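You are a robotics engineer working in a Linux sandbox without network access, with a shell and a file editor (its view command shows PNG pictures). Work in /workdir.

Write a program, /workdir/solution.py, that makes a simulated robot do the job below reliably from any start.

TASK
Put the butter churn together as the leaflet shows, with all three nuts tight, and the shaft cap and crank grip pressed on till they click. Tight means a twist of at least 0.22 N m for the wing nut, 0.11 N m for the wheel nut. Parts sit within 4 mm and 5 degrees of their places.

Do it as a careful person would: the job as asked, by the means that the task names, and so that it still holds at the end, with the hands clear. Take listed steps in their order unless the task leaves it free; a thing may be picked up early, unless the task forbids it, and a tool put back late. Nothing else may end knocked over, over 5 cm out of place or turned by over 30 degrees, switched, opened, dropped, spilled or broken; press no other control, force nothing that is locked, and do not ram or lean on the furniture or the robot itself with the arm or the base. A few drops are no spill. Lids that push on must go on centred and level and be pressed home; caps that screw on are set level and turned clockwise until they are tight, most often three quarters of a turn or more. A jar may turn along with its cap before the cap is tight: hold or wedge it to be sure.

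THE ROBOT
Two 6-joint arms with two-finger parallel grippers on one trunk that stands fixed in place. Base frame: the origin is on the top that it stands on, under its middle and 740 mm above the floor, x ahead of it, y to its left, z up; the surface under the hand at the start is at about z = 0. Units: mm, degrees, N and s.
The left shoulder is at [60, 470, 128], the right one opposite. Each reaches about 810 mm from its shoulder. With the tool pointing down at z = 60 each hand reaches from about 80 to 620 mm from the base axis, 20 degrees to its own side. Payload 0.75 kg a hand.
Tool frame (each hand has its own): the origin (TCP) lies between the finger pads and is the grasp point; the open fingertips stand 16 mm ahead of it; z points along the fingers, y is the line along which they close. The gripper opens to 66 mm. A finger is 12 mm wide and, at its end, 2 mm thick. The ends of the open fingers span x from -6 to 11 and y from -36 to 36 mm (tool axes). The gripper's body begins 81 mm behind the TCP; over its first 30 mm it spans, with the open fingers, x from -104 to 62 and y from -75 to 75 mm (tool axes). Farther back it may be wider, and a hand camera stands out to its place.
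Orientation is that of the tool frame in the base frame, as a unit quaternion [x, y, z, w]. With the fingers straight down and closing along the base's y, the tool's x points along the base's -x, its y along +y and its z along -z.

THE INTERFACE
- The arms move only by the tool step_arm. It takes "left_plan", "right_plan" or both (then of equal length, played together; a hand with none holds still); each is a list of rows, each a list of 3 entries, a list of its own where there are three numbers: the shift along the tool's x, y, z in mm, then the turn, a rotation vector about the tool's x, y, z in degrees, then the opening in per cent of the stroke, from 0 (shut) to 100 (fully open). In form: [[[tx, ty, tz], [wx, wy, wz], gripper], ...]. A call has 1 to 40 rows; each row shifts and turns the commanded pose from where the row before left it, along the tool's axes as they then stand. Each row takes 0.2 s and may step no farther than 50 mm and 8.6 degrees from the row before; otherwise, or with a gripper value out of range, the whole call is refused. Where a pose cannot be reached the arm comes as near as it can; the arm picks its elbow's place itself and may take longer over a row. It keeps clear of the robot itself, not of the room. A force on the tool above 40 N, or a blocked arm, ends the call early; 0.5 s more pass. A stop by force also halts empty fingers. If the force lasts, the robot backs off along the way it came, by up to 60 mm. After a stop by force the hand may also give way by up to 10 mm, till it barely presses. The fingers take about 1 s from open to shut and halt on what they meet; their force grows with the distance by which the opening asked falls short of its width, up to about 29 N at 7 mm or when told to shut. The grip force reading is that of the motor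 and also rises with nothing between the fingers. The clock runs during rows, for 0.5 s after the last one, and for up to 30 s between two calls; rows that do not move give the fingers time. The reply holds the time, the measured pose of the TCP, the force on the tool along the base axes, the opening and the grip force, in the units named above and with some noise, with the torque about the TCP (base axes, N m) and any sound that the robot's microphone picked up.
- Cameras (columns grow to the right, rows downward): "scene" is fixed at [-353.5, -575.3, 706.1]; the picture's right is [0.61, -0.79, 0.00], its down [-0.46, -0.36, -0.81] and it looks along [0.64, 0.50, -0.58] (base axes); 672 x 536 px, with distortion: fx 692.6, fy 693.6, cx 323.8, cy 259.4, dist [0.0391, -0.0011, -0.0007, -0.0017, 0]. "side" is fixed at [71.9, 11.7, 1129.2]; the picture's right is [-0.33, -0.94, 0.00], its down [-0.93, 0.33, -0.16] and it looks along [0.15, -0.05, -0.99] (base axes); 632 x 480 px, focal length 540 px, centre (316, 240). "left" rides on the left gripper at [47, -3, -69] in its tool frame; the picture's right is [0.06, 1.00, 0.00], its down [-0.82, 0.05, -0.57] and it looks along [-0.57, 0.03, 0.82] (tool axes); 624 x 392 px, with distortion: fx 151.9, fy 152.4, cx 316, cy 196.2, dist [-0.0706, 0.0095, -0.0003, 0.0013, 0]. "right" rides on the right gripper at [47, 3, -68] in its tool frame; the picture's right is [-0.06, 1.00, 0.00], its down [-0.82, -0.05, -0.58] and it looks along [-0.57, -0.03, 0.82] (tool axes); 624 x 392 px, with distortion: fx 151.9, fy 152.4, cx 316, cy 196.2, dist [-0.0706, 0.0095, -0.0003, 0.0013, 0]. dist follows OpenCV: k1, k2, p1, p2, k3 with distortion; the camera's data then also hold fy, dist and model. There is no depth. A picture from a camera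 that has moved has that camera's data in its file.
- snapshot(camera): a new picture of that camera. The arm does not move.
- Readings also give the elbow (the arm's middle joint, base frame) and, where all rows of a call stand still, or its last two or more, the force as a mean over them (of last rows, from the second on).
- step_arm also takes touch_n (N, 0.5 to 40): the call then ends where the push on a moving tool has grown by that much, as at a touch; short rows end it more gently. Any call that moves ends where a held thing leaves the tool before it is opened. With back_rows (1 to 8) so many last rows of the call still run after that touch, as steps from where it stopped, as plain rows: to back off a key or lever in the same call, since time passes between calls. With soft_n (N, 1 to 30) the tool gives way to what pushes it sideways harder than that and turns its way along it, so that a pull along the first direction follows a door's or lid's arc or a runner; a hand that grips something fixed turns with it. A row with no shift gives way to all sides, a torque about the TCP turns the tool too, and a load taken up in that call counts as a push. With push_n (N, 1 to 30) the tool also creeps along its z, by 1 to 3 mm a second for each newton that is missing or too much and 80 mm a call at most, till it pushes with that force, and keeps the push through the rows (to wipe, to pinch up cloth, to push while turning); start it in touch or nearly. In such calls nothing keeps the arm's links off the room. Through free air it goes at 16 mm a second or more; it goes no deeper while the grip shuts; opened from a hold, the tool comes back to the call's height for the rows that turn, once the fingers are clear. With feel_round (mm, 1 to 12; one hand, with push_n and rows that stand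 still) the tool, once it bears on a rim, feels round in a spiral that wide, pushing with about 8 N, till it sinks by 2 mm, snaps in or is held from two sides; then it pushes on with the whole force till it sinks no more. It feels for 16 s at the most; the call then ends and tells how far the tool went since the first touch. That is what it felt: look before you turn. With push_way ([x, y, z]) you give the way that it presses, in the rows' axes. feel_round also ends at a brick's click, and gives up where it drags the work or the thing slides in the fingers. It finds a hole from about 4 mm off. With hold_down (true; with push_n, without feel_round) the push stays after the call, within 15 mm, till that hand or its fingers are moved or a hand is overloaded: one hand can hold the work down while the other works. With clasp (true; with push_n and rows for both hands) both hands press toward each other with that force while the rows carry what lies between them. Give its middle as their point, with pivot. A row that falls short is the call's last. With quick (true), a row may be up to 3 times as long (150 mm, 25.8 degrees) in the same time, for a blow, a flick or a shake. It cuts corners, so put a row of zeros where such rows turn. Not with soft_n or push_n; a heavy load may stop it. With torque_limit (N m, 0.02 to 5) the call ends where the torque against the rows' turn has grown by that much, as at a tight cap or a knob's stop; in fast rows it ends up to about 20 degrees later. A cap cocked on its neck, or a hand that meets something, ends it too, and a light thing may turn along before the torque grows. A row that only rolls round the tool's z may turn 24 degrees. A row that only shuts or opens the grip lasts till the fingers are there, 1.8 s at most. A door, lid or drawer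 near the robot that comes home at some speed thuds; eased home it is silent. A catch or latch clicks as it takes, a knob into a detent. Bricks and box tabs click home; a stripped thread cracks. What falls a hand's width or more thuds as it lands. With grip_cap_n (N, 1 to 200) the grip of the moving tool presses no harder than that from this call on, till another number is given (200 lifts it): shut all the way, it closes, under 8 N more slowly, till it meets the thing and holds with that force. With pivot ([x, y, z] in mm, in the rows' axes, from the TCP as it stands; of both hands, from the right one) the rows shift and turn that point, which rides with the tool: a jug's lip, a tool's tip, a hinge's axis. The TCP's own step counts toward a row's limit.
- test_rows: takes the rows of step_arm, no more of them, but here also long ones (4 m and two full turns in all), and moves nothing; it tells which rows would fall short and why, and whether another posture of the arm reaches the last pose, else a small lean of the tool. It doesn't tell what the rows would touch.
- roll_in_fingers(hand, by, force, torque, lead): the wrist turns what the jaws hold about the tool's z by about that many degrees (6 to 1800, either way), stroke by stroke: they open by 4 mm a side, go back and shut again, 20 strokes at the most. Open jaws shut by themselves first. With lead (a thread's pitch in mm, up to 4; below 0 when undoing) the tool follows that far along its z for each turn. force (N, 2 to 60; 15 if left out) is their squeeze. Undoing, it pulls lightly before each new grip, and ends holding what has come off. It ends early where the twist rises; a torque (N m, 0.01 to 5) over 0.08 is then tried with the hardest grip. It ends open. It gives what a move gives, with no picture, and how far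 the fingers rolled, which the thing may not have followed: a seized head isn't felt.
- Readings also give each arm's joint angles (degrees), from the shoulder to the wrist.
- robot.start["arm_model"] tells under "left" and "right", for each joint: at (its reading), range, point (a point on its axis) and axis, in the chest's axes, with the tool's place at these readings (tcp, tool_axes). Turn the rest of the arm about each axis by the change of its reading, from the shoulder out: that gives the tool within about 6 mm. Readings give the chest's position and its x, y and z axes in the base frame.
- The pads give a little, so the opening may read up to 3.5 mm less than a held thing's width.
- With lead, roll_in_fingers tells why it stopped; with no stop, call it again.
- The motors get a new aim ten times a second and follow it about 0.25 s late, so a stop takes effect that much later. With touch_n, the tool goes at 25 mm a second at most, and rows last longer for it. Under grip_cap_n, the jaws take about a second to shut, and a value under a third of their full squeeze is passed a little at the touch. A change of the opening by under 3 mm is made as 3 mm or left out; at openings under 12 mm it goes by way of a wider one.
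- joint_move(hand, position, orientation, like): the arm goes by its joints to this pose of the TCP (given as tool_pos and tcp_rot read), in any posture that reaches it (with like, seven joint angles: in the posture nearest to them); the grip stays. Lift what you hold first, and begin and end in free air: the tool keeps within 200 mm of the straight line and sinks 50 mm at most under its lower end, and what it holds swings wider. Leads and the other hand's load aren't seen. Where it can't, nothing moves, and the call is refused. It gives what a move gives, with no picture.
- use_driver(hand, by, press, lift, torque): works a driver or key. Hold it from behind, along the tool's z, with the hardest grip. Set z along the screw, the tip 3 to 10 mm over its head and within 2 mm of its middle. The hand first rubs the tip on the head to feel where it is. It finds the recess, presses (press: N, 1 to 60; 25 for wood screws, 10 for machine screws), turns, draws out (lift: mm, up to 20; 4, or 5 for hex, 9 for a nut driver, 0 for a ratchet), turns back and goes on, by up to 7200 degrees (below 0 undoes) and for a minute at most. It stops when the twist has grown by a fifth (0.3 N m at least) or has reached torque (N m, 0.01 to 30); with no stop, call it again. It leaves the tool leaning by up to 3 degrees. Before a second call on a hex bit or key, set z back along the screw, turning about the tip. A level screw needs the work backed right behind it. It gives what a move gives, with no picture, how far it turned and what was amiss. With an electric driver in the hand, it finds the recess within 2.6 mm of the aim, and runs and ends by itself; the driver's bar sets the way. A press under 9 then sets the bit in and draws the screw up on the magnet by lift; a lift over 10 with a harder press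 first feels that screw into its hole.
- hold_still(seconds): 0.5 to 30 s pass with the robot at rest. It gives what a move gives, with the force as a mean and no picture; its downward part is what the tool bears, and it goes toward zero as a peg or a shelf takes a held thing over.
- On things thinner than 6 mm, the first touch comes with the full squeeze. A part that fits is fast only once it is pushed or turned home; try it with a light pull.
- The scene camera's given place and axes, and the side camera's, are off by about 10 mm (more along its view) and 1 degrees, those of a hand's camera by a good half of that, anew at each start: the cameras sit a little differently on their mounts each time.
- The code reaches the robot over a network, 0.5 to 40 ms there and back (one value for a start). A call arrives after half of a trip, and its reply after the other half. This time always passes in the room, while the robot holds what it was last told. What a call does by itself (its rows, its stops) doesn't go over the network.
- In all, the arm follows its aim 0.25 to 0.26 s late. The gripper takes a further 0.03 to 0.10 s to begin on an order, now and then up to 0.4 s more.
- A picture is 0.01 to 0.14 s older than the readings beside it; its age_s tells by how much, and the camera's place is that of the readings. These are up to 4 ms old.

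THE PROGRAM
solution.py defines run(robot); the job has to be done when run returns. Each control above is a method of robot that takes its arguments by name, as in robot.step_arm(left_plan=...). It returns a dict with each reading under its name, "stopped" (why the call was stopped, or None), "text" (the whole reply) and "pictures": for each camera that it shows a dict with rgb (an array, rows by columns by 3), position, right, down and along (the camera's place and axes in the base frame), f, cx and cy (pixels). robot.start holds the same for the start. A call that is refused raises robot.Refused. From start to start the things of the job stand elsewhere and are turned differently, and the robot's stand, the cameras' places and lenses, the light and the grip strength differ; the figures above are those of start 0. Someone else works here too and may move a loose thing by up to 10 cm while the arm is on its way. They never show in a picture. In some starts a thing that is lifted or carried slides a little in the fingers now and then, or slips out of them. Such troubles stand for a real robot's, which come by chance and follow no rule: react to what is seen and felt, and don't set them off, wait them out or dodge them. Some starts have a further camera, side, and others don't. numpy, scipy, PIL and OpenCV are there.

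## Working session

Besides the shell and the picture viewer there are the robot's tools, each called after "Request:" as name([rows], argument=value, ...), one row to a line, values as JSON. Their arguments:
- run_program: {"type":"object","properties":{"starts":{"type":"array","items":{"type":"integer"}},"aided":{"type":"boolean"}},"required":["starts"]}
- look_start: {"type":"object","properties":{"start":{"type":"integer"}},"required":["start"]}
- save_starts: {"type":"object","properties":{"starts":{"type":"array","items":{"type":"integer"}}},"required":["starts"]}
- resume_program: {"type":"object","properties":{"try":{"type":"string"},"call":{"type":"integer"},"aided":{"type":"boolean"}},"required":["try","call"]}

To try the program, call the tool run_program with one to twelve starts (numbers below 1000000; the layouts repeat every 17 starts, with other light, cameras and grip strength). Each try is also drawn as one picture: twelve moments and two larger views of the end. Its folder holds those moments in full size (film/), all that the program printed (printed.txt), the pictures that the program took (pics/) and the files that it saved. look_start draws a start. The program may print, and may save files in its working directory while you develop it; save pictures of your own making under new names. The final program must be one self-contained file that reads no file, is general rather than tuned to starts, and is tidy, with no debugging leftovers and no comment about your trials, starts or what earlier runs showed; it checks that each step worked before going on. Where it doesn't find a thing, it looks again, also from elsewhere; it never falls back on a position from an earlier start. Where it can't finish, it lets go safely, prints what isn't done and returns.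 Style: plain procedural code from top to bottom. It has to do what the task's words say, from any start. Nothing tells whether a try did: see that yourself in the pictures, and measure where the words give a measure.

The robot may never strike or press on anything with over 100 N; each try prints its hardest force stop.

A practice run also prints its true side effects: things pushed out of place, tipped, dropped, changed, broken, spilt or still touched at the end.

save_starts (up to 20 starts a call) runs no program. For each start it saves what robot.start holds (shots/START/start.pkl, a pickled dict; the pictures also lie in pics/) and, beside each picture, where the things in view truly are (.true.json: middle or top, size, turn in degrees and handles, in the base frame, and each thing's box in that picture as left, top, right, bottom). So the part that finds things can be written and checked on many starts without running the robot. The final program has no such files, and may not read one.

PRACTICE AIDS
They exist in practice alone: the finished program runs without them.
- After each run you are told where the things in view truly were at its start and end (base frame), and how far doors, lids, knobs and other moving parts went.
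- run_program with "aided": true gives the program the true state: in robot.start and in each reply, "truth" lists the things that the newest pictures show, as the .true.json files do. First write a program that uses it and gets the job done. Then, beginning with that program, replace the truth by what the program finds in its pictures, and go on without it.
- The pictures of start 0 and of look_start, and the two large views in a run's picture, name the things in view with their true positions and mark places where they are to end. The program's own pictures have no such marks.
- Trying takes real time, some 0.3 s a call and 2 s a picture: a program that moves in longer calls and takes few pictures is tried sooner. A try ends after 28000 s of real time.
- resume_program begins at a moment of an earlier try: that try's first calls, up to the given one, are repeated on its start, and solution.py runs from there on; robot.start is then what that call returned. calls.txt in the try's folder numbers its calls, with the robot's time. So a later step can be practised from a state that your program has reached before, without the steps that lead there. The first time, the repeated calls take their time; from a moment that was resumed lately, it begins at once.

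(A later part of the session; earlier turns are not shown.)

```bash
cd /workdir; cat src/k_find.py src/e_fit.py; cat dev/off.py
```

```text
# ---------------------------------------------------------------- finding the parts

# The range of each part's colour against the table's, in logarithms: lightness, red over green, green over blue.
BRASS = (-0.95, 0.1), (0.1, 0.35), (0.4, 1.1)
PALE_WOOD = (-0.35, 0.2), (0.1, 0.25), (0.19, 0.38)
COLOURS = {
    "base": ((-0.5, -0.1), (-0.26, -0.13), (0.03, 0.14)),
    "lid": PALE_WOOD,
    "seal": ((-0.6, -0.1), (0.4, 0.9), (0.22, 0.55)),
    "wheel": ((-0.8, -0.1), (0.55, 1.4), (-0.05, 0.16)),
    "jar": ((-0.2, 0.0), (-0.12, -0.04), (-0.01, 0.03)),
    "paddle": ((-1.1, 0.1), (0.1, 0.27), (0.2, 0.45)),
    "holder": PALE_WOOD,
    "grip": ((-1.3, -0.4), (0.12, 0.4), (0.02, 0.18)),
    "cork": ((-0.4, 0.15), (0.15, 0.28), (0.26, 0.42)),
    "pinion": BRASS,
    "wing nut": BRASS,
    "spacer": ((-1.5, -0.4), (-0.05, 0.04), (-0.06, 0.04)),
    "cap": ((0.14, 0.7), (-0.04, 0.04), (-0.04, 0.04)),
    "wheel nut": ((-0.7, 0.5), (-0.04, 0.04), (-0.05, 0.04)),
}
BARE_TABLE = (-0.06, 0.06), (-0.02, 0.02), (-0.02, 0.02)
SHADED_TABLE = (-0.3, 0.12), (-0.03, 0.03), (-0.03, 0.03)
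# The other ways in which parts may rest than upright: their axes and the height of their origin.
LYING = {"wing nut": [(rot_x(90), 7.8)], "grip": [(rot_y(86), 7.5)]}


def open_pixels(view):
    """The pixels of a view that neither the hand nor the jar hides."""
    mask, jar = np.zeros(view.rgb.shape[:2], np.uint8), named("jar")
    mask[2:175, 2:-2] = 1
    if jar.found:
        rims = project(view, moved(jar.shape.balls, jar.p, jar.axes)[:, :3])
        cv2.fillPoly(mask, [cv2.convexHull(rims.astype(np.int32))], 0)
    return mask


def top_view(views):
    """The table as seen from above, in colours against the table's own: the median of the five best views of each cell."""
    grid, layers, weights = MAP + np.float32([0, 0, 7]), [], []
    for view in views:
        pixels, distance = project(view, grid), norm(grid - view.eye)
        shown = sample(open_pixels(view), pixels) * (distance < 1.9 * view.eye[2])
        tones = np.log(view.rgb.astype(np.float32) + 6) - np.float32(view.table_light + view.table_hue)
        layers.append(sample(tones, pixels).astype(np.float16))
        weights.append(np.float32(shown * view.eye[2] ** 2 / distance ** 4))
    best = np.argsort(-np.array(weights), 0)[:5]
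    count = (np.array(weights) > 0).sum(0).clip(0, 5)
    layers = np.take_along_axis(np.array(layers), best[..., None], 0).astype(np.float32)
    layers[np.arange(len(best))[:, None, None] >= count] = np.inf
    tones = np.take_along_axis(np.sort(layers, 0), ((count - 1).clip(0) // 2)[None, ..., None], 0)[0]
    tones[count == 0] = -3
    light = tones.mean(2)
    grey = np.float32((abs(tones - light[..., None]).max(2) < 0.04) & (abs(light) < 0.6))
    around = masked_blur(light, grey, 10)
    around = masked_blur(light, grey * (abs(light - around) < 0.1), 8)
    return np.dstack([light - around, tones[..., 0] - tones[..., 1], tones[..., 1] - tones[..., 2]])


def likeness(top, colour):
    """How well each cell of the top view agrees with a range of colours, from 0 to 1."""
    low, high = np.float32(colour).T
    slack = np.float32([0.03, 0.006, 0.006]) + 0.12 * np.minimum(abs(low), abs(high))
    return np.exp(-0.5 * ((np.maximum(np.maximum(low - top, top - high), 0) / slack) ** 2).sum(2))


def silhouette(shape, p, axes, half):
    """The cells round the origin that a part covers."""
    marks = np.arange(-3 * half - 1, 3 * half + 2) * CELL / 3
    points = np.stack(np.meshgrid(marks, marks, [2.0, 7.0, 12.0], indexing="ij"), -1)
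    covered = inside(shape, (points.reshape(-1, 3) - p) @ axes).reshape(points.shape[:3]).any(2)
    return cv2.resize(np.float32(covered), (2 * half + 1,) * 2, interpolation=cv2.INTER_AREA)


def free_cells():
    """The cells of the map that no known thing covers."""
    free = np.ones(MAP.shape[:2], np.float32)
    feet = [hoop(105, 0, 8, arm.shoulder[:2]) for arm in world.arms] + [hoop(60, 0, 8, (-10, 0)), world.leaflet_balls]
    for balls in feet + [footprint(part) for part in world.parts if part.found]:
        outline = cv2.convexHull(np.round(map_pixels(balls)).astype(np.int32))
        cv2.fillPoly(free, [outline], 0)
        cv2.polylines(free, [outline], True, 0, 5)
    return free


def candidates(part, axes, z, top, count):
    """The likeliest poses in the top view of a part that rests in this way, each with its score."""
    shape = world.shapes.get(part.name + " from afar", part.shape)
    p = at_height(-axes[:, 2] * (shape.height - 10) / 2, z)
    half = int(max(shape.radius, 25) / CELL) + 12
    body = silhouette(shape, p, axes, half)
    away = ndimage.distance_transform_edt(body < 0.3) * CELL - {"jar": 14, "paddle": 7}.get(part.name, 0)
    rim = np.float32((away > 3) & (away < 11))
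    like = likeness(top, COLOURS[part.name]) * (1 - likeness(top, BARE_TABLE)) * free_cells()
    unlike = np.maximum(like, 0.6 * (1 - likeness(top, SHADED_TABLE)))
    period = 360 if axes[2, 2] < 0.9 else shape.period * (shape.radius > 44 or part.name == "wing nut")
    yaws, scores = np.arange(0, max(period, 1), 6 if shape.radius > 60 else 15), []
    for yaw in yaws:
        turn = cv2.getRotationMatrix2D((half, half), float(yaw), 1)
        within, around = (cv2.warpAffine(k, turn, k.shape) / k.sum() for k in (body, rim))
        scores.append(cv2.filter2D(like, -1, within) - cv2.filter2D(unlike, -1, around))
    score, found = np.max(scores, 0), []
    while len(found) < count and score.max() > 0.05:
        cell = np.unravel_index(score.argmax(), score.shape)
        turn = rot_z(yaws[np.argmax([s[cell] for s in scores])])
        found.append(Record(name=part.name, shape=shape, p=MAP[cell] + turn @ p, axes=turn @ axes, score=score[cell]))
        score[norm(MAP - MAP[cell]) < max(1.2 * shape.radius, 22)] = -1
    return found


def nearest_views(views, p, count):
    """The views that show a point of the table best."""
    shown = [view for view in views for u, v in [project(view, p)] if 20 < u < view.rgb.shape[1] - 20 and 15 < v < 170]
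    return sorted(shown, key=lambda view: norm(view.eye - p))[:count]


def refit_either_way(part, views, spread):
    """Fits a part as it is taken to lie and, where that may be mistaken, also turned about."""
    turns = range(0, 360, 30) if part.name == "wheel" else (0, 180) if part.name == "lid" or not upright(part) else (0,)
    guesses = [Record(**{**vars(part), "p": middle(part) + rot_z(turn) @ (part.p - middle(part)),
                         "axes": rot_z(turn) @ part.axes, "stands_for": part}) for turn in turns]
    supports = [refit(guess, views, spread) for guess in guesses]
    best = guesses[int(np.argmax(supports))]
    part.p, part.axes = best.p, best.axes
    return max(supports)


def find_parts(views, wanted):
    """Finds parts by their colour and outline from above, and proves each by its edges in the views."""
    for part in wanted:
        part.found = False
    top = top_view(views)
    for part in wanted:
        rests = [(np.eye(3), 0)] + LYING.get(part.name, [])
        guesses, proven = [guess for rest in rests for guess in candidates(part, *rest, top, 8)], []
        for guess in sorted(guesses, key=lambda guess: -guess.score)[:3 if part.shape.radius > 50 else 8]:
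            near = nearest_views(views, middle(guess), 6)
            guess.support = refit_either_way(guess, near, {"jar": 8, "paddle": 9, "wheel nut": 14}.get(part.name, 4))
            merit = guess.score + 2.5 * guess.support - 0.4 * sum(norm(guess.p - p) < 15 for p in part.looked_at)
            note('guess', part.name, guess.p, '%.2f %.2f' % (guess.score, guess.support), len(near))
            if guess.support > 0.2 and sample(free_cells(), map_pixels(middle(guess))) > 0.5:
                proven.append((merit, len(proven), guess))
                if merit > 1.8:
                    break
        if proven:
            guess = max(proven)[2]
            part.p, part.axes, part.support, part.found = guess.p, guess.axes, guess.support, True
        if proven and part.name == "jar":
            top = top_view(views)
        if proven and part.name == "holder" and named("shaft").in_holder:
            named("shaft").p, named("shaft").found = part.p + 4 * UP, True


def search(wanted):
    """Looks for parts again: first round the place where they were, then all over the table from new places."""
    for turn, count in ((0, 6), (5, 32), (-5, 32)):
        poses = [(arm, (out + turn, radius, z, yaw + 5 * turn, pitch, roll))
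                 for arm in world.arms for out, radius, z, yaw, pitch, roll in MAIN_POSES + BACK_POSES]
        nearness = [min(norm((survey_pose(arm, *pose)[0] - part.p)[:2]) for part in wanted) for arm, pose in poses]
        poses = [poses[n] for n in sorted(np.argsort(nearness)[:count])]
        views = []
        for arm in world.arms:
            if any(owner is arm for owner, _ in poses):
                make_way(arm)
                views += survey_views(arm, [pose for owner, pose in poses if owner is arm], 20)
        find_parts(views, wanted)
        wanted = [part for part in wanted if not part.found]
        if not wanted:
            return
    raise Trouble("the %s is not to be found" % wanted[0].name)


def survey():
    """Finds the leaflet's stand, calibrates both arms and finds all parts."""
    for arm in world.arms:
        reset_aim(arm)
        rise(arm)
    for arm in world.arms:
        go_high(arm, *survey_pose(arm, 0, 250, HIGH))
    tracks = [track for arm in world.arms for track in leaflet_tracks(arm)]
    find_leaflet(tracks, 25)
    views = []
    for arm in world.arms:
        views += survey_views(arm, MAIN_POSES, 20) + survey_views(arm, BACK_POSES, 30)
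        park(arm)
    gap = calibrate(views, ((16, 1), (10, 2), (4, 4)))
    note('calibrated', len(views), gap)
    if gap > 3:
        raise Trouble("the arms cannot be calibrated")
    for track in tracks:
        for view, _ in track:
            place_camera(view)
    find_leaflet(tracks, 7)
    wanted = [part for part in world.parts if part.name in COLOURS]
    find_parts(views, wanted)
    if not all(part.found for part in wanted):
        search([part for part in wanted if not part.found])
    for part in wanted:
        if part.support < 0.35:
            examine(part)
    corners = [part.p for part in world.parts] + [arm.shoulder for arm in world.arms]
    world.table = cv2.convexHull(np.float32(corners)[:, :2].copy())


def examine(part):
    """Fits a loose part to pictures from close by; searches for it where it is gone."""
    for _ in range(3):
        holder = named("holder") if part.name == "shaft" and part.in_holder else part
        if not (part.found and holder.found):
            search([holder])
        arm = nearest_arm(part.p)
        make_way(arm)
        if holder is not part:
            views = look_round(arm, part.p + 110 * UP, 140, (30, 45), (-40, 40))
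            support = refit(holder, views, 3)
            part.p, part.axes, _ = fit(views, part.shape, holder.p + 4 * UP, part.axes, [1, 1, 0, 1, 1, 30])
        else:
            views = look_round(arm, middle(part), 92 + 0.8 * part.shape.radius + 0.6 * part.shape.height, (55, 68, 42), (-35, 35))
            support = fit_closely(part, views)
        note('examine', part.name, len(views), part.p, part.axes[:, 2], bearing(part.axes[:, 0]), '%.2f' % support, seen(part.name))
        if support > 0.3:
            if part.name == "pinion":
                find_square(part, views + look_round(arm, part.p + 16 * UP, 78, (70, 60), (-45, 45)))
            return
        holder.found = False
        holder.looked_at.append(holder.p)
    raise Trouble("the %s cannot be made out" % part.name)


def fit_closely(part, views):
    """Fits a resting part, first by its plain shape and then by its teeth where it has any; gives the support."""
    if part.name + " from afar" not in world.shapes:
        return refit_either_way(part, views, 3.5)
    plain = Record(**{**vars(part), "shape": world.shapes[part.name + " from afar"], "stands_for": part})
    support = refit(plain, views, 4)
    turn = {"wheel": 1.5, "pinion": 12, "wheel nut": 15}[part.name]
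    part.p, part.axes, fine = fit(views, part.shape, plain.p, plain.axes, [0.7, 0.7, 0, 0, 0, turn], neighbours(part))
    note('plain, fine', support, fine)
    return max(support, fine)


def find_square(pinion, views):
    """Turns the pinion's model on by whole teeth till its square hole agrees with the views."""
    pinion.p, pinion.axes, _ = fit(views, pinion.shape, pinion.p, pinion.axes, [0.7, 0.7, 0.5, 0, 0, 4], neighbours(pinion))
    turns = [rot_z(36 * k) @ pinion.axes for k in range(5)]
    supports = [fit(views, world.shapes["pinion's hole"], pinion.p, axes, [0.2, 0.2, 0.2, 0, 0, 0.3], search=False)[2] for axes in turns]
    pinion.axes = turns[int(np.argmax(supports))]
    note('square', len(views), np.array(supports), bearing(pinion.axes[:, 0]), seen('pinion'))
# ---------------------------------------------------------------- fitting shapes to the edges in pictures

RAY_STEPS = np.r_[0.8, 1.6, 2.5, 4:30:2, 30:130:5]
ON_TABLE = np.array([1, 1, 0, 0, 0, 1.0])


def edge_maps(view):
    """The products of the picture's colour slopes, in units of its noise."""
    if not hasattr(view, "slopes"):
        image = blur(np.sqrt(view.rgb.astype(np.float32) + 3), 0.8)
        grey = image.mean(2, keepdims=True)
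        image = grey + 1.6 * (image - grey)
        du, dv = cv2.Scharr(image, cv2.CV_32F, 1, 0), cv2.Scharr(image, cv2.CV_32F, 0, 1)
        slopes = np.dstack([(du * du).sum(2), (du * dv).sum(2), (dv * dv).sum(2)])
        noise = np.percentile(slopes[..., 0] + slopes[..., 2], 35)
        view.slopes = slopes / np.float32(max(noise, 3.0))
    return view.slopes


def unseen(view, points, solids):
    """Which points are off the picture, or behind the fingers or some solids (shape, place, axes)."""
    pixels = project(view, points)
    hidden = (pixels < 3).any(1) | (pixels > np.array(view.rgb.shape[1::-1]) - 4).any(1)
    way = view.eye - points
    length = norm(way)[:, None]
    marks = (points[:, None] + (way / length)[:, None] * np.minimum(RAY_STEPS, length)[..., None]).reshape(-1, 3)
    for shape, p, axes in solids:
        if not shape.clear:
            hidden |= inside(shape, (marks - p) @ axes).reshape(len(points), -1).any(1)
    x, y, z = np.moveaxis((view.eye - (way / length)[:, None] * np.minimum(np.arange(16, 110, 3), length)[..., None] - view.p) @ view.axes, 2, 0)
    back, out = 16 - z, abs(y) - view.opening / 2
    return hidden | ((back > -1.5) & (abs(x - PAD) < 6.5 + 0.25 * back) & (out > -0.7) & (out < 4.5 + 0.27 * back)).any(1)


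def seen_edges(view, shape, p, axes, others=()):
    """Points and directions, in the part's axes, of the edges that this view should show."""
    eye = (view.eye - p) @ axes
    points, ways = [shape.edges[:, :3]], [shape.edges[:, 3:]]
    middle, radius, slope = shape.flanks[:, :3], shape.flanks[:, 3], shape.flanks[:, 4]
    to_eye = eye - middle
    cosine = (radius + slope * to_eye[:, 2]) / np.maximum(norm(to_eye[:, :2]), 1e-6)
    shows = abs(cosine) < 0.9
    for side in (1, -1):
        a = np.arctan2(to_eye[shows, 1], to_eye[shows, 0]) + side * np.arccos(cosine[shows])
        out = np.c_[np.cos(a), np.sin(a), 0 * a]
        points.append(middle[shows] + out * radius[shows, None])
        ways.append(UP + out * slope[shows, None])
    points, ways = np.vstack(points), np.vstack(ways)
    solids = [(shape, p, axes)] + [(part.shape, part.p, part.axes) for part in others]
    shown = ~unseen(view, points @ axes.T + p, solids)
    return points[shown], ways[shown]


def edge_tracks(views, shape, p, axes, others, pivot, basis):
    """For each view: pixels and normals of the edges, and how the pixels move with the part's six freedoms."""
    tracks = []
    for view in views:
        points, ways = seen_edges(view, shape, p, axes, others)
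        points, ways = points @ axes.T + p, ways @ axes.T
        pixels = project(view, points)
        tangent = project(view, points + 0.1 * ways) - pixels
        scale = 0.1 * view.matrix[0, 0] / norm(points - view.eye)
        long = norm(tangent) > 0.3 * scale
        points, pixels, tangent = points[long], pixels[long], tangent[long] / norm(tangent[long])[:, None]
        shifts = [0.1 * b for b in basis.T] + [np.cross(0.1 * DEG * b, points - pivot) for b in basis.T]
        motion = np.stack([project(view, points + s) - pixels for s in shifts], 2) / 0.1
        if len(points):
            tracks.append((edge_maps(view), pixels, tangent[:, ::-1] * [1, -1], motion))
    return tracks


def across_edges(slopes, pixels, normals):
    """Squared slope across and along the edges, at pixels (..., edge, 2)."""
    s = sample(slopes, pixels)
    u, v = normals.T
    across = s[..., 0] * u * u + 2 * s[..., 1] * u * v + s[..., 2] * v * v
    return np.maximum(across, 0), np.maximum(s[..., 0] + s[..., 2] - across, 0)


def edge_support(tracks, steps):
    """How well the pictures bear out the edges, from 0 to about 1, after each of these steps."""
    total, count = 0, 0
    for slopes, pixels, normals, motion in tracks:
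        some = np.s_[::max(len(pixels) * len(steps) // 400000, 1)]
        shifted = pixels[some] + np.einsum("nuk,hk->hnu", motion[some], steps)
        across, along = across_edges(slopes, shifted, normals[some])
        support = (across - along) / (across + along + 6) * (0.6 + 0.4 * across / (across + 150))
        total, count = total + support.mean(1) * len(pixels), count + len(pixels)
    return total / max(count, 1) + np.zeros(len(steps))


def edge_misfits(tracks, reach):
    """Distance to the picture's edge along each normal, its weight, and how it changes with the six freedoms."""
    offsets = np.arange(-reach - 1, reach + 1.1, 0.5)
    misfits, weights, changes = [], [], []
    for slopes, pixels, normals, motion in tracks:
        across, along = across_edges(slopes, pixels + offsets[:, None, None] * normals, normals)
        strength = np.sqrt(across)
        peaks = (strength[2:-2] >= strength[1:-3]) & (strength[2:-2] > strength[3:-1]) & (across[2:-2] > along[2:-2])
        merit = peaks * np.sqrt(strength[2:-2]) * np.exp(-0.5 * (offsets[2:-2, None] / (0.6 * reach)) ** 2)
        best, each = merit.argmax(0) + 2, np.arange(len(pixels))
        three = [strength[best + d, each] for d in (-2, 0, 2)]
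        misfits.append(offsets[best] + np.clip(peak_offset(three), -0.5, 0.5))
        weights.append((merit.max(0) > 0) * three[1] ** 2 / (three[1] ** 2 + 12))
        changes.append(np.einsum("nu,nuk->nk", normals, motion))
    return np.concatenate(misfits), np.concatenate(weights), np.vstack(changes)


def fit(views, shape, p, axes, spread, others=(), pivot=None, basis=np.eye(3), search=True):
    """Fits a shape to the views, starting from a pose that is known to within spread (3 mm, 3 degrees along basis).

    Gives place, axes and the edges' support."""
    spread, total = np.array(spread, float), np.zeros(6)
    pivot = p if pivot is None else pivot
    free = spread > 0
    dice = np.random.default_rng(0)
    for stage in ((1.0, 0.25) if search else ()) + (None,) * 5:
        tracks = edge_tracks(views, shape, p, axes, others, pivot, basis)
        if sum(len(track[1]) for track in tracks) < 12:
            return p, axes, 0.0
        if stage:
            steps = dice.uniform(-1.5, 1.5, (1500, 6)) * spread * stage
            for shrink in (0.25, 0.1, 0):
                merit = edge_support(tracks, steps) - 0.01 * (((total + steps)[:, free] / spread[free]) ** 2).sum(1)
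                best = steps[np.argsort(-merit)[:10]]
                steps = np.vstack([best, np.repeat(best, 30, 0) + dice.normal(0, shrink * stage, (300, 6)) * spread])
            step = best[0]
        else:
            misfit, weight, change = edge_misfits(tracks, 2)
            step = np.zeros(6)
            for _ in range(3):
                w = weight / (1 + ((misfit - change @ step) / 0.5) ** 2) / 1.5 ** 2
                a = change[:, free]
                step[free] = np.linalg.solve(a.T @ (a * w[:, None]) + np.diag(spread[free] ** -2),
                                             a.T @ (w * misfit) - total[free] / spread[free] ** 2)
        total += step
        turn = rot(basis @ step[3:])
        p, axes, pivot = pivot + turn @ (p - pivot) + basis @ step[:3], turn @ axes, pivot + basis @ step[:3]
    return p, axes, float(edge_support(tracks, step[None])[0])


"offline loader: exec the src files into this namespace"
import glob,pickle,sys,time,json
sys.path.insert(0,'/workdir/dev')
from mont import mont
for _f in sorted(glob.glob('/workdir/src/[a-y]_*.py')): exec(compile(open(_f).read(),_f,'exec'))
np.set_printoptions(precision=2,suppress=True,linewidth=200)
def start(s): return pickle.load(open(f'/workdir/shots/{s}/start.pkl','rb'))
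def boot(s): set_up(Record(start=start(s)))
def armof(h): return world.arms[HANDS.index(h)]
def load(path):
    d=pickle.load(open(f'/workdir/runs/{path}/log.pkl','rb')); set_up(Record(start=d['start']))
    for e in d['log']:
        if 'view' in e:
            v=Record(**e['view']); v.arm=armof(v.arm); v.arm.errors=e['errors']; place_camera(v); e['v']=v
    return d
def virt(v,c,half=30,n=300,up=UP):
    "virtual pinhole view looking at c; +-half mm at c"
    d=np.array(c,float)-v.eye; d/=norm(d)
    if abs(d@up)>0.97: up=-v.frame[:,1]*-1
    r=np.cross(d,up); r/=norm(r); dn=np.cross(d,r)
    g=np.linspace(-half,half,n); P=c+g[None,:,None]*r+g[:,None,None]*dn
    uv=project(v,P).astype('f4'); im=cv2.remap(v.rgb,uv,None,cv2.INTER_CUBIC)
    def to(X):
        X=np.array(X,float)-v.eye; t=norm(np.array(c)-v.eye)/(X@d)
        return np.stack([(X@r*t+half)/(2*half)*(n-1),(X@dn*t+half)/(2*half)*(n-1)],-1)
    return im,to
def gam(im,g=0.75): return (255*(im/255.)**g).astype('u1')
def overlay(v,items,c,half,n=300,g=0.75):
    im,to=virt(v,c,half,n); im=gam(im,g).copy()
    for shape,p,axes in items:
        P,W=seen_edges(v,shape,p,axes)
        for u in to(P@axes.T+p):
            if 0<=u[0]<n-1 and 0<=u[1]<n-1: im[int(u[1]+.5),int(u[0]+.5)]=(0,255,255); im[int(u[1]+.5)-1,int(u[0]+.5)]=(0,0,255)
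    return im
NAMES={'churn base':'base','churn jar':'jar','churn shaft':'shaft','churn paddle':'paddle','seal ring':'seal','churn lid':'lid','small pinion':'pinion','spacer bush':'spacer','crank wheel':'wheel','cork stopper':'cork','wing nut':'wing nut','shaft cap':'cap','wheel nut':'wheel nut','crank grip':'grip'}

import cv2 as _cv
def loadrun(prefix):
    f=sorted(glob.glob(f'/workdir/runs/{prefix}*/log.pkl'))[0]; d=pickle.load(open(f,'rb')); d['dir']=f[:-8]
    world.arms=[Record(**a) for a in d['arms']]; world.shapes=make_shapes()
    d['pics']=sorted(glob.glob(d['dir']+'/pics/*.png'),key=lambda n:int(n.split('/')[-1].split('_')[0]))[-d['snaps']:]
    d['fits']=[e for e in d['log'] if e['tag']=='fit']
    return d
def unpack(d,v):
    v=Record(**v); v.arm=armof(v.arm); place_camera(v,v.errors); f=d['pics'][v.snap-1]; assert v.arm.name in f,f
    v.rgb=_cv.imread(f)[...,::-1].copy(); return v
def showfit(d,k,half=None,n=330,maxv=4,at=None):
    e=d['fits'][k]; s=world.shapes[e['name']]; p,A,sc=e['out']; c=p+A@np.array(at if at is not None else [0,0,(s.height-10)/2],float)
    if at is None and len(s.edges): c=p+A@((s.edges[:,:3].max(0)+s.edges[:,:3].min(0))/2)
    out=[]
    for v in e['views'][:maxv]:
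        im=overlay(unpack(d,v),[(s,p,A)],c,half or 1.3*max(s.radius,np.ptp(s.edges[:,2])/2),n); _cv.putText(im,'%d %s %.2f'%(k,e['name'],sc),(3,12),0,.45,(255,255,0)); out.append(im)
    return out
def runviews(prefix,tags=None):
    d=loadrun(prefix); out=[]
    for e in d['log']:
        if 'view' in e and (tags is None or e['tag'] in tags):
            v=unpack(d,e['view']); v.tag=e['tag']; out.append(v)
    return d,out

QUIET=[False]
def note(*a):
    if not QUIET[0]: print('  ',*a)
def seen(n): return ''
def cp(prefix,tag):
    "load a checkpoint into world"
    f=glob.glob(f'/workdir/runs/{prefix}*/cp_{tag}.pkl')[0]; n,d=pickle.load(open(f,'rb')); vars(world).update(d); world.shapes=make_shapes()
    for p in world.parts: p.shape=world.shapes[p.name]
```

```bash
cd /workdir; ls runs/038_start18/ | head -30; grep -n "=====" runs/038_start18/notes.txt; awk '/===== 8/,0' runs/038_start18/notes.txt | cut -c1-220 | head -150
```

```text
calls.txt
cp_s1.pkl
cp_s10.pkl
cp_s2.pkl
cp_s3.pkl
cp_s4.pkl
cp_s5.pkl
cp_s6.pkl
cp_s7.pkl
cp_s8.pkl
cp_s9.pkl
film
film.png
log.pkl
notes.txt
pics
printed.txt
solution.py
1:0|0 ===== 0 finding the parts clock 0 cpu 0
33:86|38 ===== 1 placing the base clock 158 cpu 26
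65:180|68 ===== 2 the jar clock 357 cpu 31
78:215|78 ===== 3 the shaft clock 422 cpu 33
90:250|87 ===== 4 the paddle clock 490 cpu 35
103:283|96 ===== 5 the paddle clock 549 cpu 37
116:317|105 ===== 6 the seal clock 608 cpu 38
129:352|114 ===== 7 the lid clock 671 cpu 42
143:394|124 ===== 8 the wing nut clock 752 cpu 44
194:558|163 ===== 9 the wing nut clock 1130 cpu 52
241:701|189 ===== 10 tightening the first wing nut clock 1488 cpu 56
394|124 ===== 8 the wing nut clock 752 cpu 44
399|126 examine wing nut 2 [ 403.2  -119.39    7.8 ] [ 0.87 -0.49  0.  ] 60.45 0.57 <at(408,-129) z0.0 y61.0 t90; at(503,-363) z0.0 y-71.0 t90>
399|126 shift wing nut right 0 0 [ 403.2  -119.39    7.8 ] -> [220.  -60.    7.8] [-0.35  0.94  0.  ]
402|127 hover wing nut right 0 0.61
407|128 at grasp [-0.35 -0.87  0.75] 0.64 opening 34.9 36
409|129 hold wing nut [(array([ 0.12,  0.8 , -0.16]), array([0.05, 0.79, 1.17]), 0.68)]
412|129 set down [3.02 1.3  0.2 ] [-0.3  1.1  7.2]
416|130 rests [219.2  -57.12   7.8 ] 0.56 <at(212,-51) z-6.0 y-161.0 t90; at(503,-363) z0.0 y-71.0 t90>
420|132 examine wing nut 2 [218.97 -57.76   7.8 ] [-0.38  0.92  0.  ] -157.46 0.47 <at(212,-51) z-6.0 y-161.0 t90; at(503,-363) z0.0 y-71.0 t90>
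420|132 shift wing nut right -39 0 [218.97 -57.76   7.8 ] -> [220.   -60.     0.66] [ 0.03 -0.08  1.  ]
423|133 hover wing nut right -39 0.61
430|134 at grasp [-1.6  -0.49  0.65] 0.62 opening 0.0 36
432|134 TROUBLE the fingers have not got hold of the wing nut
440|137 churn lid 3 [-0.03  0.85  0.  ] -0.04 0.63
440|137 shaft [ 1.94 -1.03 16.5 ] [-0.01  0.    1.  ] -18.06 0.42 <rel(1,0) z17.0 y-105.0 t0>
445|139 examine wing nut 2 [220.17 -53.8    7.8 ] [-0.32  0.95  0.  ] -161.23 0.02 <at(178,-73) z0.0 y65.0 t0; at(503,-363) z0.0 y-71.0 t90>
459|145 guess wing nut [182.62 -70.61   0.  ] 0.23 0.38 5
459|145 guess wing nut [190.07 -73.67   7.8 ] 0.20 0.21 5
459|145 guess wing nut [330.87 254.22   0.  ] 0.18 0.21 1
459|145 guess wing nut [339.58 252.99   7.8 ] 0.11 0.16 1
463|147 examine wing nut 2 [181.39 -71.43   0.  ] [0. 0. 1.] 65.72 0.60 <at(178,-73) z0.0 y65.0 t0; at(503,-363) z0.0 y-71.0 t90>
467|148 hover wing nut left 0 0.60
472|149 at grasp [-1.09 -0.25  0.79] 0.62 opening 14.9 15.6
474|150 hold wing nut [(array([-0.67,  0.67,  0.08]), array([ 0.24, -0.68, -0.39]), 0.62)]
478|151 hold wing nut [(array([-0.1 ,  0.09,  0.02]), array([-0.43, -0.69,  0.57]), 0.66)]
483|151 gauge [-1.05 -0.6   0.  ] miss [-0.04  0.06  0.45] <rel(73,2) z158.0 y-92.0 t1; at(503,-363) z0.0 y-71.0 t90>
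484|151 entered [-2.22 -1.21 -4.83] [ 5.4 -7.9  6.7]
484|151 down [-2.22 -1.21  7.17] [ 5.4 -7.9  6.7]
486|151 stroke 299 None 0.12
492|152 afresh 14.9 -53.6 [ 5.24  0.04 20.16] 0.56 [324.3   15.97 144.93] <rel(72,0) z145.0 y-8.0 t0; at(503,-363) z0.0 y-71.0 t90>
493|152 stroke 502 None 0.18
497|153 afresh 14.9 -29.8 [ 4.52  0.61 21.45] 0.62 [324.52  16.12 144.21] <rel(72,0) z145.0 y150.0 t0; at(503,-363) z0.0 y-71.0 t90>
498|153 stroke 680 None 0.11
505|154 afresh 14.9 -34.0 [ 3.4   1.21 21.47] 0.64 [324.87  16.23 143.58] <rel(72,0) z144.0 y-28.0 t0; at(503,-363) z0.0 y-71.0 t90>
506|154 stroke 863 None 0.11
513|155 afresh 14.9 -30.4 [ 4.43  0.56 19.71] 0.57 [324.55  15.89 142.95] <rel(72,0) z143.0 y149.0 t0; at(503,-363) z0.0 y-71.0 t90>
514|155 stroke 1043 None 0.14
521|156 afresh 14.9 -31.3 [ 4.74  0.96 18.68] 0.63 [324.58  16.2  142.3 ] <rel(72,0) z143.0 y-30.0 t0; at(503,-363) z0.0 y-71.0 t90>
522|156 stroke 1223 None 0.13
528|157 afresh 14.9 -30.9 [ 2.62  0.47 20.78] 0.58 [324.93  15.57 141.68] <rel(72,0) z142.0 y149.0 t0; at(503,-363) z0.0 y-71.0 t90>
529|157 stroke 1403 None 0.11
536|158 afresh 14.9 -30.1 [ 2.93  1.   15.55] 0.59 [324.81  16.06 141.05] <rel(72,0) z142.0 y-31.0 t0; at(503,-363) z0.0 y-71.0 t90>
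537|158 stroke 1583 None 0.13
543|159 afresh 14.9 -31.8 [ 4.76  0.67 19.95] 0.60 [324.6   16.13 140.42] <rel(72,0) z141.0 y150.0 t0; at(503,-363) z0.0 y-71.0 t90>
544|159 stroke 1763 None 0.15
548|160 afresh 14.9 -30.1 [ 4.75  0.86 20.6 ] 0.60 [324.45  16.34 139.78] <rel(72,0) z140.0 y-30.0 t0; at(503,-363) z0.0 y-71.0 t90>
549|160 stroke 1898 None 0.16
558|163 churn lid 3 [ 0.61 -0.43  0.  ] -0.14 0.60
558|163 shaft [ 1.89 -1.09 16.5 ] [-0.01 -0.    1.  ] -18.47 0.44 <rel(1,0) z17.0 y-105.0 t0>
558|163 seated? wing nut home [-0.6  -0.06  0.25] 0.54 high [-2.07 -0.03  2.04] 0.53 tilt 0.6 <rel(72,0) z140.0 y-165.0 t0; at(503,-363) z0.0 y-71.0 t90>
558|163 [cp s9 call 558 clock 1130 real 560]
558|163 ===== 9 the wing nut clock 1130 cpu 52
563|165 examine wing nut 2 [ 519.64 -352.43    7.8 ] [-0.94 -0.35  0.  ] -69.4 0.61 <rel(72,0) z140.0 y-165.0 t0; at(503,-363) z0.0 y-71.0 t90>
563|165 shift wing nut right -39 7 [ 519.64 -352.43    7.8 ] -> [220.   -60.     0.66] [ 0.04 -0.08  1.  ]
567|166 hover wing nut right -39 0.61
573|167 at grasp [-0.22  1.72 -0.07] 0.64 opening 34.9 36
575|168 hold wing nut [(array([ 1.13, -0.12, -0.24]), array([ 0.39,  1.29, -1.72]), 0.66)]
578|168 set down [ 1.4   1.37 -0.16] [-0.4  7.5  6.6]
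582|169 rests [220.41 -57.1    0.  ] 0.65 <rel(72,0) z140.0 y-165.0 t0; at(215,-61) z0.0 y27.0 t0>
586|171 examine wing nut 2 [219.11 -58.11   0.  ] [0. 0. 1.] 27.25 0.64 <rel(72,0) z140.0 y-165.0 t0; at(215,-61) z0.0 y27.0 t0>
590|172 hover wing nut left 0 0.64
597|173 at grasp [-1.26 -1.03  3.92] 0.63 opening 14.9 15.6
599|174 hold wing nut [(array([-0.62,  0.7 ,  0.09]), array([-0.31, -0.56, -0.61]), 0.66)]
604|175 hold wing nut [(array([-0.2 ,  0.26,  0.02]), array([ 0.3 , -0.39,  0.69]), 0.54)]
610|175 gauge [-0.78 -0.69  0.  ] miss [0.35 1.04 2.03] <rel(72,0) z140.0 y-165.0 t0; rel(-71,1) z154.0 y-81.0 t0>
611|175 entered [-1.86  0.04 -4.46] [ 2.1 -3.1  7.4]
611|175 down [-1.86  0.04  7.54] [ 2.1 -3.1  7.4]
613|175 stroke 299 None 0.12
619|176 afresh 14.9 -35.2 [ 3.64  0.85 21.86] 0.56 [325.49 159.98 144.96] <rel(72,0) z140.0 y-165.0 t0; rel(-72,-0) z145.0 y-15.0 t0>
620|176 stroke 483 None 0.1
627|177 afresh 14.9 -32.6 [ 3.38  0.65 21.5 ] 0.59 [325.57 159.94 144.32] <rel(72,0) z140.0 y-165.0 t0; rel(-72,-0) z145.0 y161.0 t0>
628|177 stroke 664 None 0.15
633|178 afresh 14.9 -30.6 [ 3.85  0.61 20.54] 0.61 [325.89 159.97 143.67] <rel(72,0) z140.0 y-165.0 t0; rel(-72,-0) z144.0 y-21.0 t0>
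634|178 stroke 844 None 0.12
638|179 afresh 14.9 -29.4 [ 3.74  0.81 21.48] 0.61 [325.94 160.03 143.05] <rel(72,0) z140.0 y-165.0 t0; rel(-72,1) z144.0 y160.0 t0>
639|179 stroke 1022 None 0.17
646|180 afresh 14.9 -33.5 [ 2.71  0.55 16.93] 0.61 [326.05 159.86 142.42] <rel(72,0) z140.0 y-165.0 t0; rel(-72,1) z143.0 y-18.0 t0>
647|180 stroke 1205 None 0.1
654|181 afresh 14.9 -30.3 [ 5.44  0.64 20.69] 0.58 [325.81 159.92 141.78] <rel(72,0) z140.0 y-165.0 t0; rel(-72,1) z142.0 y159.0 t0>
655|181 stroke 1385 None 0.17
660|182 afresh 14.9 -30.5 [ 2.91  1.12 21.49] 0.60 [326.19 160.22 141.14] <rel(72,0) z140.0 y-165.0 t0; rel(-72,1) z142.0 y-21.0 t0>
661|182 stroke 1564 None 0.11
665|183 afresh 14.9 -30.3 [ 2.95  0.78 21.72] 0.62 [326.16 159.83 140.5 ] <rel(72,0) z140.0 y-165.0 t0; rel(-72,1) z141.0 y160.0 t0>
666|183 stroke 1743 None 0.12
673|184 afresh 14.9 -32.4 [ 1.13  0.68 18.79] 0.58 [326.03 159.97 139.88] <rel(72,0) z140.0 y-165.0 t0; rel(-72,1) z140.0 y-19.0 t0>
674|184 stroke 1924 None 0.12
680|185 afresh 14.9 -30.6 [ 3.84  0.48 20.81] 0.56 [326.28 159.59 139.23] <rel(72,0) z140.0 y-165.0 t0; rel(-72,1) z140.0 y160.0 t0>
681|185 stroke 2104 None 0.14
688|186 afresh 14.9 -32.6 [ 1.84  0.75 19.55] 0.61 [326.44 160.06 139.  ] <rel(72,0) z140.0 y-166.0 t0; rel(-72,1) z139.0 y-19.0 t0>
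689|186 STOPPED left stopped in row 37 (left hand): the torque grew by the amount asked; the commanded pose is now the measured one [323.37 159.52 158.33] [-1.2  2.4 -0.2]
689|186 stroke 2269 stopped in row 37 (left hand): the torque grew by the amount asked; the commanded pose is now the measured one -0.11
690|186    0.37 14.7
691|186    0.46 14.9
692|186    0.6 14.9
701|189 churn lid 3 [0.29 0.07 0.  ] -0.33 0.68
701|189 shaft [ 1.99 -1.02 16.5 ] [-0.02  0.    1.  ] -23.05 0.29 <rel(1,1) z17.0 y-105.0 t0>
701|189 seated? wing nut home [-0.04  0.23 -0.27] 0.42 high [-1.21  0.43  1.24] 0.52 tilt 2.6 <rel(72,0) z140.0 y-166.0 t0; rel(-72,1) z139.0 y-157.0 t0>
701|189 [cp s10 call 701 clock 1488 real 785]
701|189 ===== 10 tightening the first wing nut clock 1488 cpu 56
708|190 afresh 14.9 -76.8 [ 4.3   0.7  20.06] 0.63 [324.43  16.61 139.  ] <rel(72,0) z140.0 y-166.0 t0; rel(-72,1) z139.0 y-157.0 t0>
710|190 stroke 225 None 0.32
715|191 afresh 23.0 0.7 [ 4.6   0.5  22.32] 0.14 [325.35  15.   139.01] <rel(72,-0) z139.0 y4.0 t0; rel(-72,0) z139.0 y-158.0 t0>
716|191 STOPPED left stopped in row 21 (left hand): the torque grew by the amount asked; the commanded pose is now the measured one [313.88   6.99 161.13] [  6.1 -10.2   6.4]
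716|191 stroke 312 stopped in row 21 (left hand): the torque grew by the amount asked; the commanded pose is now the measured one -0.18
717|191    0.33 23.7
718|191    0.4 23.8
719|191    0.37 23.8
720|191    0.23 23.7
721|191    0.16 22.7
722|191    0.21 10.9
723|191 STOPPED left stopped in row 3 (left hand): the held thing left the tool; the commanded pose is now the measured one [305.08   7.78 160.52] [ 4.2 -7.7  5.2]
723|191    0.0 0.0
724|191    0.11 0.0
725|191    0.08 0.0
726|191    0.09 0.0
727|191    0.09 0.0
728|191    0.07 0.0
729|191    0.07 0.0
730|191    0.11 0.0
731|191    0.09 0.0
732|191    0.1 0.0
733|191    0.13 0.0
734|191    0.12 0.0
735|191    0.12 0.0
742|192 afresh 2.9 29.7 [10.24 16.66 20.95] 0.01 [325.36  14.21 139.  ] <rel(71,0) z139.0 y-86.0 t0; rel(-72,-0) z139.0 y-160.0 t0>
745|192 TROUBLE the wing nut is not on its thread
753|193 afresh 2.9 -156.2 [ -1.33 -16.73  19.36] 0.07 [326.5   13.04 139.  ] <rel(72,0) z139.0 y-85.0 t0; rel(-71,0) z139.0 y-159.0 t0>
756|193 TROUBLE the wing nut is not on its thread
764|194 afresh 0.0 -175.3 [  1.98 -14.47  27.51] -0.00 [326.92  11.2  139.  ] <rel(72,-1) z139.0 y-84.0 t0; rel(-72,0) z139.0 y-159.0 t0>
767|194 TROUBLE the wing nut is not on its thread
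767|194 TROUBLE the wing nut cannot be reached
767|194 TROUBLE the wing nut cannot be reached
767|194 TROUBLE the wing nut cannot be reached
767|194 Traceback (most recent call last):
  File "solution.py", line 2328, in run
    else: keep_trying(*job)
          ~~~~~~~~~~~^^^^^^
  File "solution.py", line 2192, in keep_trying
    return action(*arguments)
  File "solution.py", line 2140, in tighten
    arm = arm or reach_for_nut(nut)
                 ~~~~~~~~~~~~~^^^^^
  File "solution.py", line 1509, in reach_for_nut
    raise Trouble("the %s cannot be reached" % nut.name)
<run_path>.Trouble: the wing nut cannot be reached
```

```bash
cd /workdir; awk '/===== 8/,0' runs/038_start20/notes.txt | cut -c1-200 | grep -v "guess\|hold wing\|hover" | head -40; echo; awk '/===== 1 /,/===== 2 /' runs/038_start18/notes.txt | cut -c1-200| grep -v "guess\|pull \|hover"; echo;  awk '/===== 6/,0' runs/038_start36/notes.txt | cut -c1-200 | head -30
```

```text
370|114 ===== 8 the wing nut clock 702 cpu 45
375|116 examine wing nut 2 [ 285.69 -365.66    7.8 ] [0.98 0.2  0.  ] 101.42 0.60 <at(292,-364) z0.0 y102.0 t90; at(638,-345) z0.0 y174.0 t90>
375|116 shift wing nut right 0 0 [ 285.69 -365.66    7.8 ] -> [160.  -80.    7.8] [-0.02  1.    0.  ]
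384|118 at grasp [-0.47 -0.43  0.87] 0.64 opening 34.8 36
389|119 set down [-1.   -1.29  0.45] [-0.8 -0.3  7.9]
393|120 rests [161.79 -83.45   7.8 ] 0.53 <at(160,-73) z-6.0 y-180.0 t90; at(638,-345) z0.0 y174.0 t90>
397|122 examine wing nut 2 [162.22 -83.27   7.8 ] [0.08 1.   0.  ] 175.63 0.32 <at(160,-73) z-6.0 y-180.0 t90; at(638,-345) z0.0 y174.0 t90>
397|122 shift wing nut right 0 0 [162.22 -83.27   7.8 ] -> [160.  -80.    7.8] [0.08 1.   0.  ]
404|124 at grasp [-0.84  0.04  1.13] 0.50 opening 1.2 36
406|124 TROUBLE the fingers have not got hold of the wing nut
413|127 churn lid 3 [-0.35  0.4   0.  ] 0.11 0.63
413|127 shaft [ 0.79 -1.24 16.5 ] [-0.    0.01  1.  ] -11.24 0.37 <rel(0,0) z17.0 y-102.0 t0>
418|129 examine wing nut 2 [164.59 -74.13   7.8 ] [-0.14 -0.99  0.  ] -8.12 0.08 <at(158,-93) z0.0 y-98.0 t0; at(638,-345) z0.0 y174.0 t90>
436|137 examine wing nut 2 [160.28 -92.99   0.  ] [0. 0. 1.] 81.91 0.54 <at(158,-93) z0.0 y-98.0 t0; at(638,-345) z0.0 y174.0 t90>
436|137 shift wing nut right 0 0 [160.28 -92.99   0.  ] -> [ 60. 100.   0.] [0. 0. 1.]
444|139 at grasp [ 0.11 -1.32  1.24] 0.60 opening 14.8 15.6
449|140 set down [-0.34  0.17  0.08] [-1.5  8.5 10.6]
453|141 rests [59.31 99.    0.  ] 0.55 <at(58,100) z0.0 y-98.0 t0; at(638,-345) z0.0 y174.0 t90>
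458|143 examine wing nut 2 [60.29 99.26  0.  ] [0. 0. 1.] 83.59 0.55 <at(58,100) z0.0 y-98.0 t0; at(638,-345) z0.0 y174.0 t90>
458|143 shift wing nut right 0 0 [60.29 99.26  0.  ] -> [ 60. 100.   0.] [0. 0. 1.]
468|145 at grasp [-0.09 -0.64  1.86] 0.56 opening 14.8 15.6
473|146 set down [ 0.24  0.45 -0.1 ] [-1.3  3.8  7.3]
477|147 rests [60.13 98.4   0.  ] 0.59 <at(59,99) z0.0 y-96.0 t0; at(638,-345) z0.0 y174.0 t90>
482|149 examine wing nut 2 [61.11 98.    0.  ] [0. 0. 1.] 84.98 0.53 <at(59,99) z0.0 y-96.0 t0; at(638,-345) z0.0 y174.0 t90>
482|149 shift wing nut right 0 0 [61.11 98.    0.  ] -> [ 60. 100.   0.] [0. 0. 1.]
493|151 at grasp [ 0.93 -0.72  1.16] 0.55 opening 14.8 15.6
498|152 set down [-0.39 -0.39  0.11] [-1.   3.2  7.3]
502|153 rests [59.37 98.04  0.  ] 0.56 <at(58,99) z0.0 y-96.0 t0; at(638,-345) z0.0 y174.0 t90>
507|155 examine wing nut 2 [60.44 98.13  0.  ] [0. 0. 1.] 85.71 0.54 <at(58,99) z0.0 y-96.0 t0; at(638,-345) z0.0 y174.0 t90>
507|155 shift wing nut right 0 0 [60.44 98.13  0.  ] -> [ 60. 100.   0.] [0. 0. 1.]
515|157 at grasp [ 0.25 -0.28  1.16] 0.55 opening 14.8 15.6
520|158 set down [ 0.51 -0.86 -0.12] [-1.7  1.4  6.1]
524|159 rests [59.83 95.72  0.  ] 0.57 <at(59,97) z0.0 y-95.0 t0; at(638,-345) z0.0 y174.0 t90>
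524|159 TROUBLE the wing nut cannot be taken
531|162 churn lid 3 [ 0.25 -0.11  0.  ] -0.07 0.63
531|162 shaft [ 0.74 -1.25 16.5 ] [-0.01  0.01  1.  ] -11.1 0.41 <rel(0,0) z17.0 y-102.0 t0>
535|164 examine wing nut 2 [61.41 96.04  0.  ] [0. 0. 1.] 86.33 0.51 <at(59,97) z0.0 y-95.0 t0; at(638,-345) z0.0 y174.0 t90>
535|164 shift wing nut right 0 0 [61.41 96.04  0.  ] -> [ 60. 100.   0.] [0. 0. 1.]
544|166 at grasp [ 0.57 -1.62  3.08] 0.55 opening 14.8 15.6
549|167 set down [ 1.37 -0.67 -0.09] [ 0.4 -5.   6.2]

86|38 ===== 1 placing the base clock 158 cpu 26
90|40 examine base 2 [324.71  87.66   0.  ] [0. 0. 1.] 89.89 0.61 <at(322,83) z0.0 y-91.0 t0>
90|40 plans [('left', 0.0, 0, 0, []), ('left', 1.1, 30, 6, []), ('left', 1.5, 60, 12, []), ('left', 3.3, 90, 17, ['jar'])]
90|40 cramped grip
95|42 examine grip 2 [445.15 -54.99   7.5 ] [-0.97  0.25  0.07] 165.66 0.03 <at(367,-56) z-3.0 y-134.0 t86>
113|50 examine grip 2 [353.11 -35.06   7.5 ] [ 0.72 -0.69  0.07] -43.58 0.74 <at(367,-56) z-3.0 y-134.0 t86>
113|50 shift grip right 39 0 [353.11 -35.06   7.5 ] -> [ 340. -160.    0.] [-0. -0.  1.]
123|52 at grasp [ 0.53 -0.18  0.3 ] 0.84 opening 19.4 20.6
125|53 hold grip [(array([-0.63, -0.07, -0.32]), array([ 0.03, -0.6 , -0.  ]), 0.46), (array([-0.43, -0.18, -0.73]), array([ 0.19, -1.  , -0.03]), 0.45)]
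128|53 set down [ 1.   -0.8  -1.39] [1.4 1.3 2.2]
132|54 rests [ 339.15 -161.17    0.  ] 0.72 <at(335,-166) z0.0 y81.0 t0>
132|54 cramped pinion
137|56 plain, fine 0.46 0.33
137|56 examine pinion 2 [456.46  66.14   0.  ] [0. 0. 1.] 5.78 0.46 <at(454,59) z0.0 y6.0 t0>
141|58 square 4 [0.57 0.28 0.44 0.45 0.27] 6.19 <at(454,59) z0.0 y6.0 t0>
141|58 shift pinion left 0 0 [456.91  66.09  -0.21] -> [300. 320.   0.] [0. 0. 1.]
151|60 at grasp [-0.97  0.47  3.02] 0.54 opening 27.0 26.5
153|61 hold pinion [(array([-1.14,  0.58,  0.06]), array([ 0.17, -1.36, -0.07]), 0.56)]
156|61 set down [-1.26 -0.99  0.6 ] [-0.2 -0.6 10.7]
160|62 rests [298.48 319.81   0.  ] 0.43 <at(298,315) z0.0 y106.0 t0>
160|62 cramped cap
164|64 examine cap 2 [438.88 127.39   0.  ] [0. 0. 1.] 0.0 0.75 <at(437,121) z0.0 y0.0 t0>
164|64 shift cap left 0 0 [438.88 127.39   0.  ] -> [220. 280.   0.] [0. 0. 1.]
171|66 at grasp [-0.4  -1.1   1.49] 0.81 opening 14.7 16
173|67 hold cap [(array([0.75, 0.4 , 0.03]), array([-0.08, -1.51,  0.01]), 0.57), (array([-0.48,  0.69,  0.55]), array([-0.7 , -5.36, -0.06]), 0.63)]
176|67 set down [-1.9  -0.5   0.11] [-2.1  0.9 14.3]
180|68 rests [218.27 280.     0.  ] 0.84 <at(217,277) z0.0 y0.0 t0>
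180|68 [cp s2 call 180 clock 357 real 172]
180|68 ===== 2 the jar clock 357 cpu 31

331|115 ===== 6 the seal clock 708 cpu 36
337|117 examine seal 2 [-176.12  128.41    0.  ] [0. 0. 1.] 0.0 0.87 <at(-180,126) z0.0 y6.0 t0>
340|118 hover seal left 0 0.87
344|119 at grasp [-0.57 -0.27  0.07] 0.86 opening 9.9 11.6
346|120 hold seal [(array([ 1.6 ,  0.85, -0.09]), array([ 0.14, -0.14,  1.43]), 0.86)]
350|121 hold seal [(array([1.01, 0.77, 0.61]), array([-0.66, -1.06,  1.18]), 0.51), (array([-0.06, -0.7 , -4.89]), array([  6.35, -12.01,   3.74]), 0.84)]
356|121 gauge [ 0.58 -0.23  0.  ] miss [-41.66 117.75 -43.9 ] <rel(3,-1) z120.0 y94.0 t14>
357|121 entered [-48.92 138.26 -29.51] [ 3.8 -7.7 -0.4]
358|121 down [-52.6  149.03  -9.43] [ 3.2 -7.5 -0.2]
361|121 TROUBLE no clear way for the left arm
361|121 TROUBLE no clear way for the left arm
361|121 TROUBLE no clear way for the left arm
361|121 TROUBLE no clear way for the left arm
361|121 TROUBLE no clear way for the left arm
361|121 TROUBLE no clear way for the left arm
361|121 Traceback (most recent call last):
  File "solution.py", line 2328, in run
    else: keep_trying(*job)
          ~~~~~~~~~~~^^^^^^
  File "solution.py", line 2192, in keep_trying
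    return action(*arguments)
  File "solution.py", line 2162, in fit_part
    look_at_churn(part)
    ~~~~~~~~~~~~~^^^^^^
  File "solution.py", line 2083, in look_at_churn
    make_way(arm)
    ~~~~~~~~^^^^^
  File "solution.py", line 984, in make_way
    park(other)
    ~~~~^^^^^^^
```

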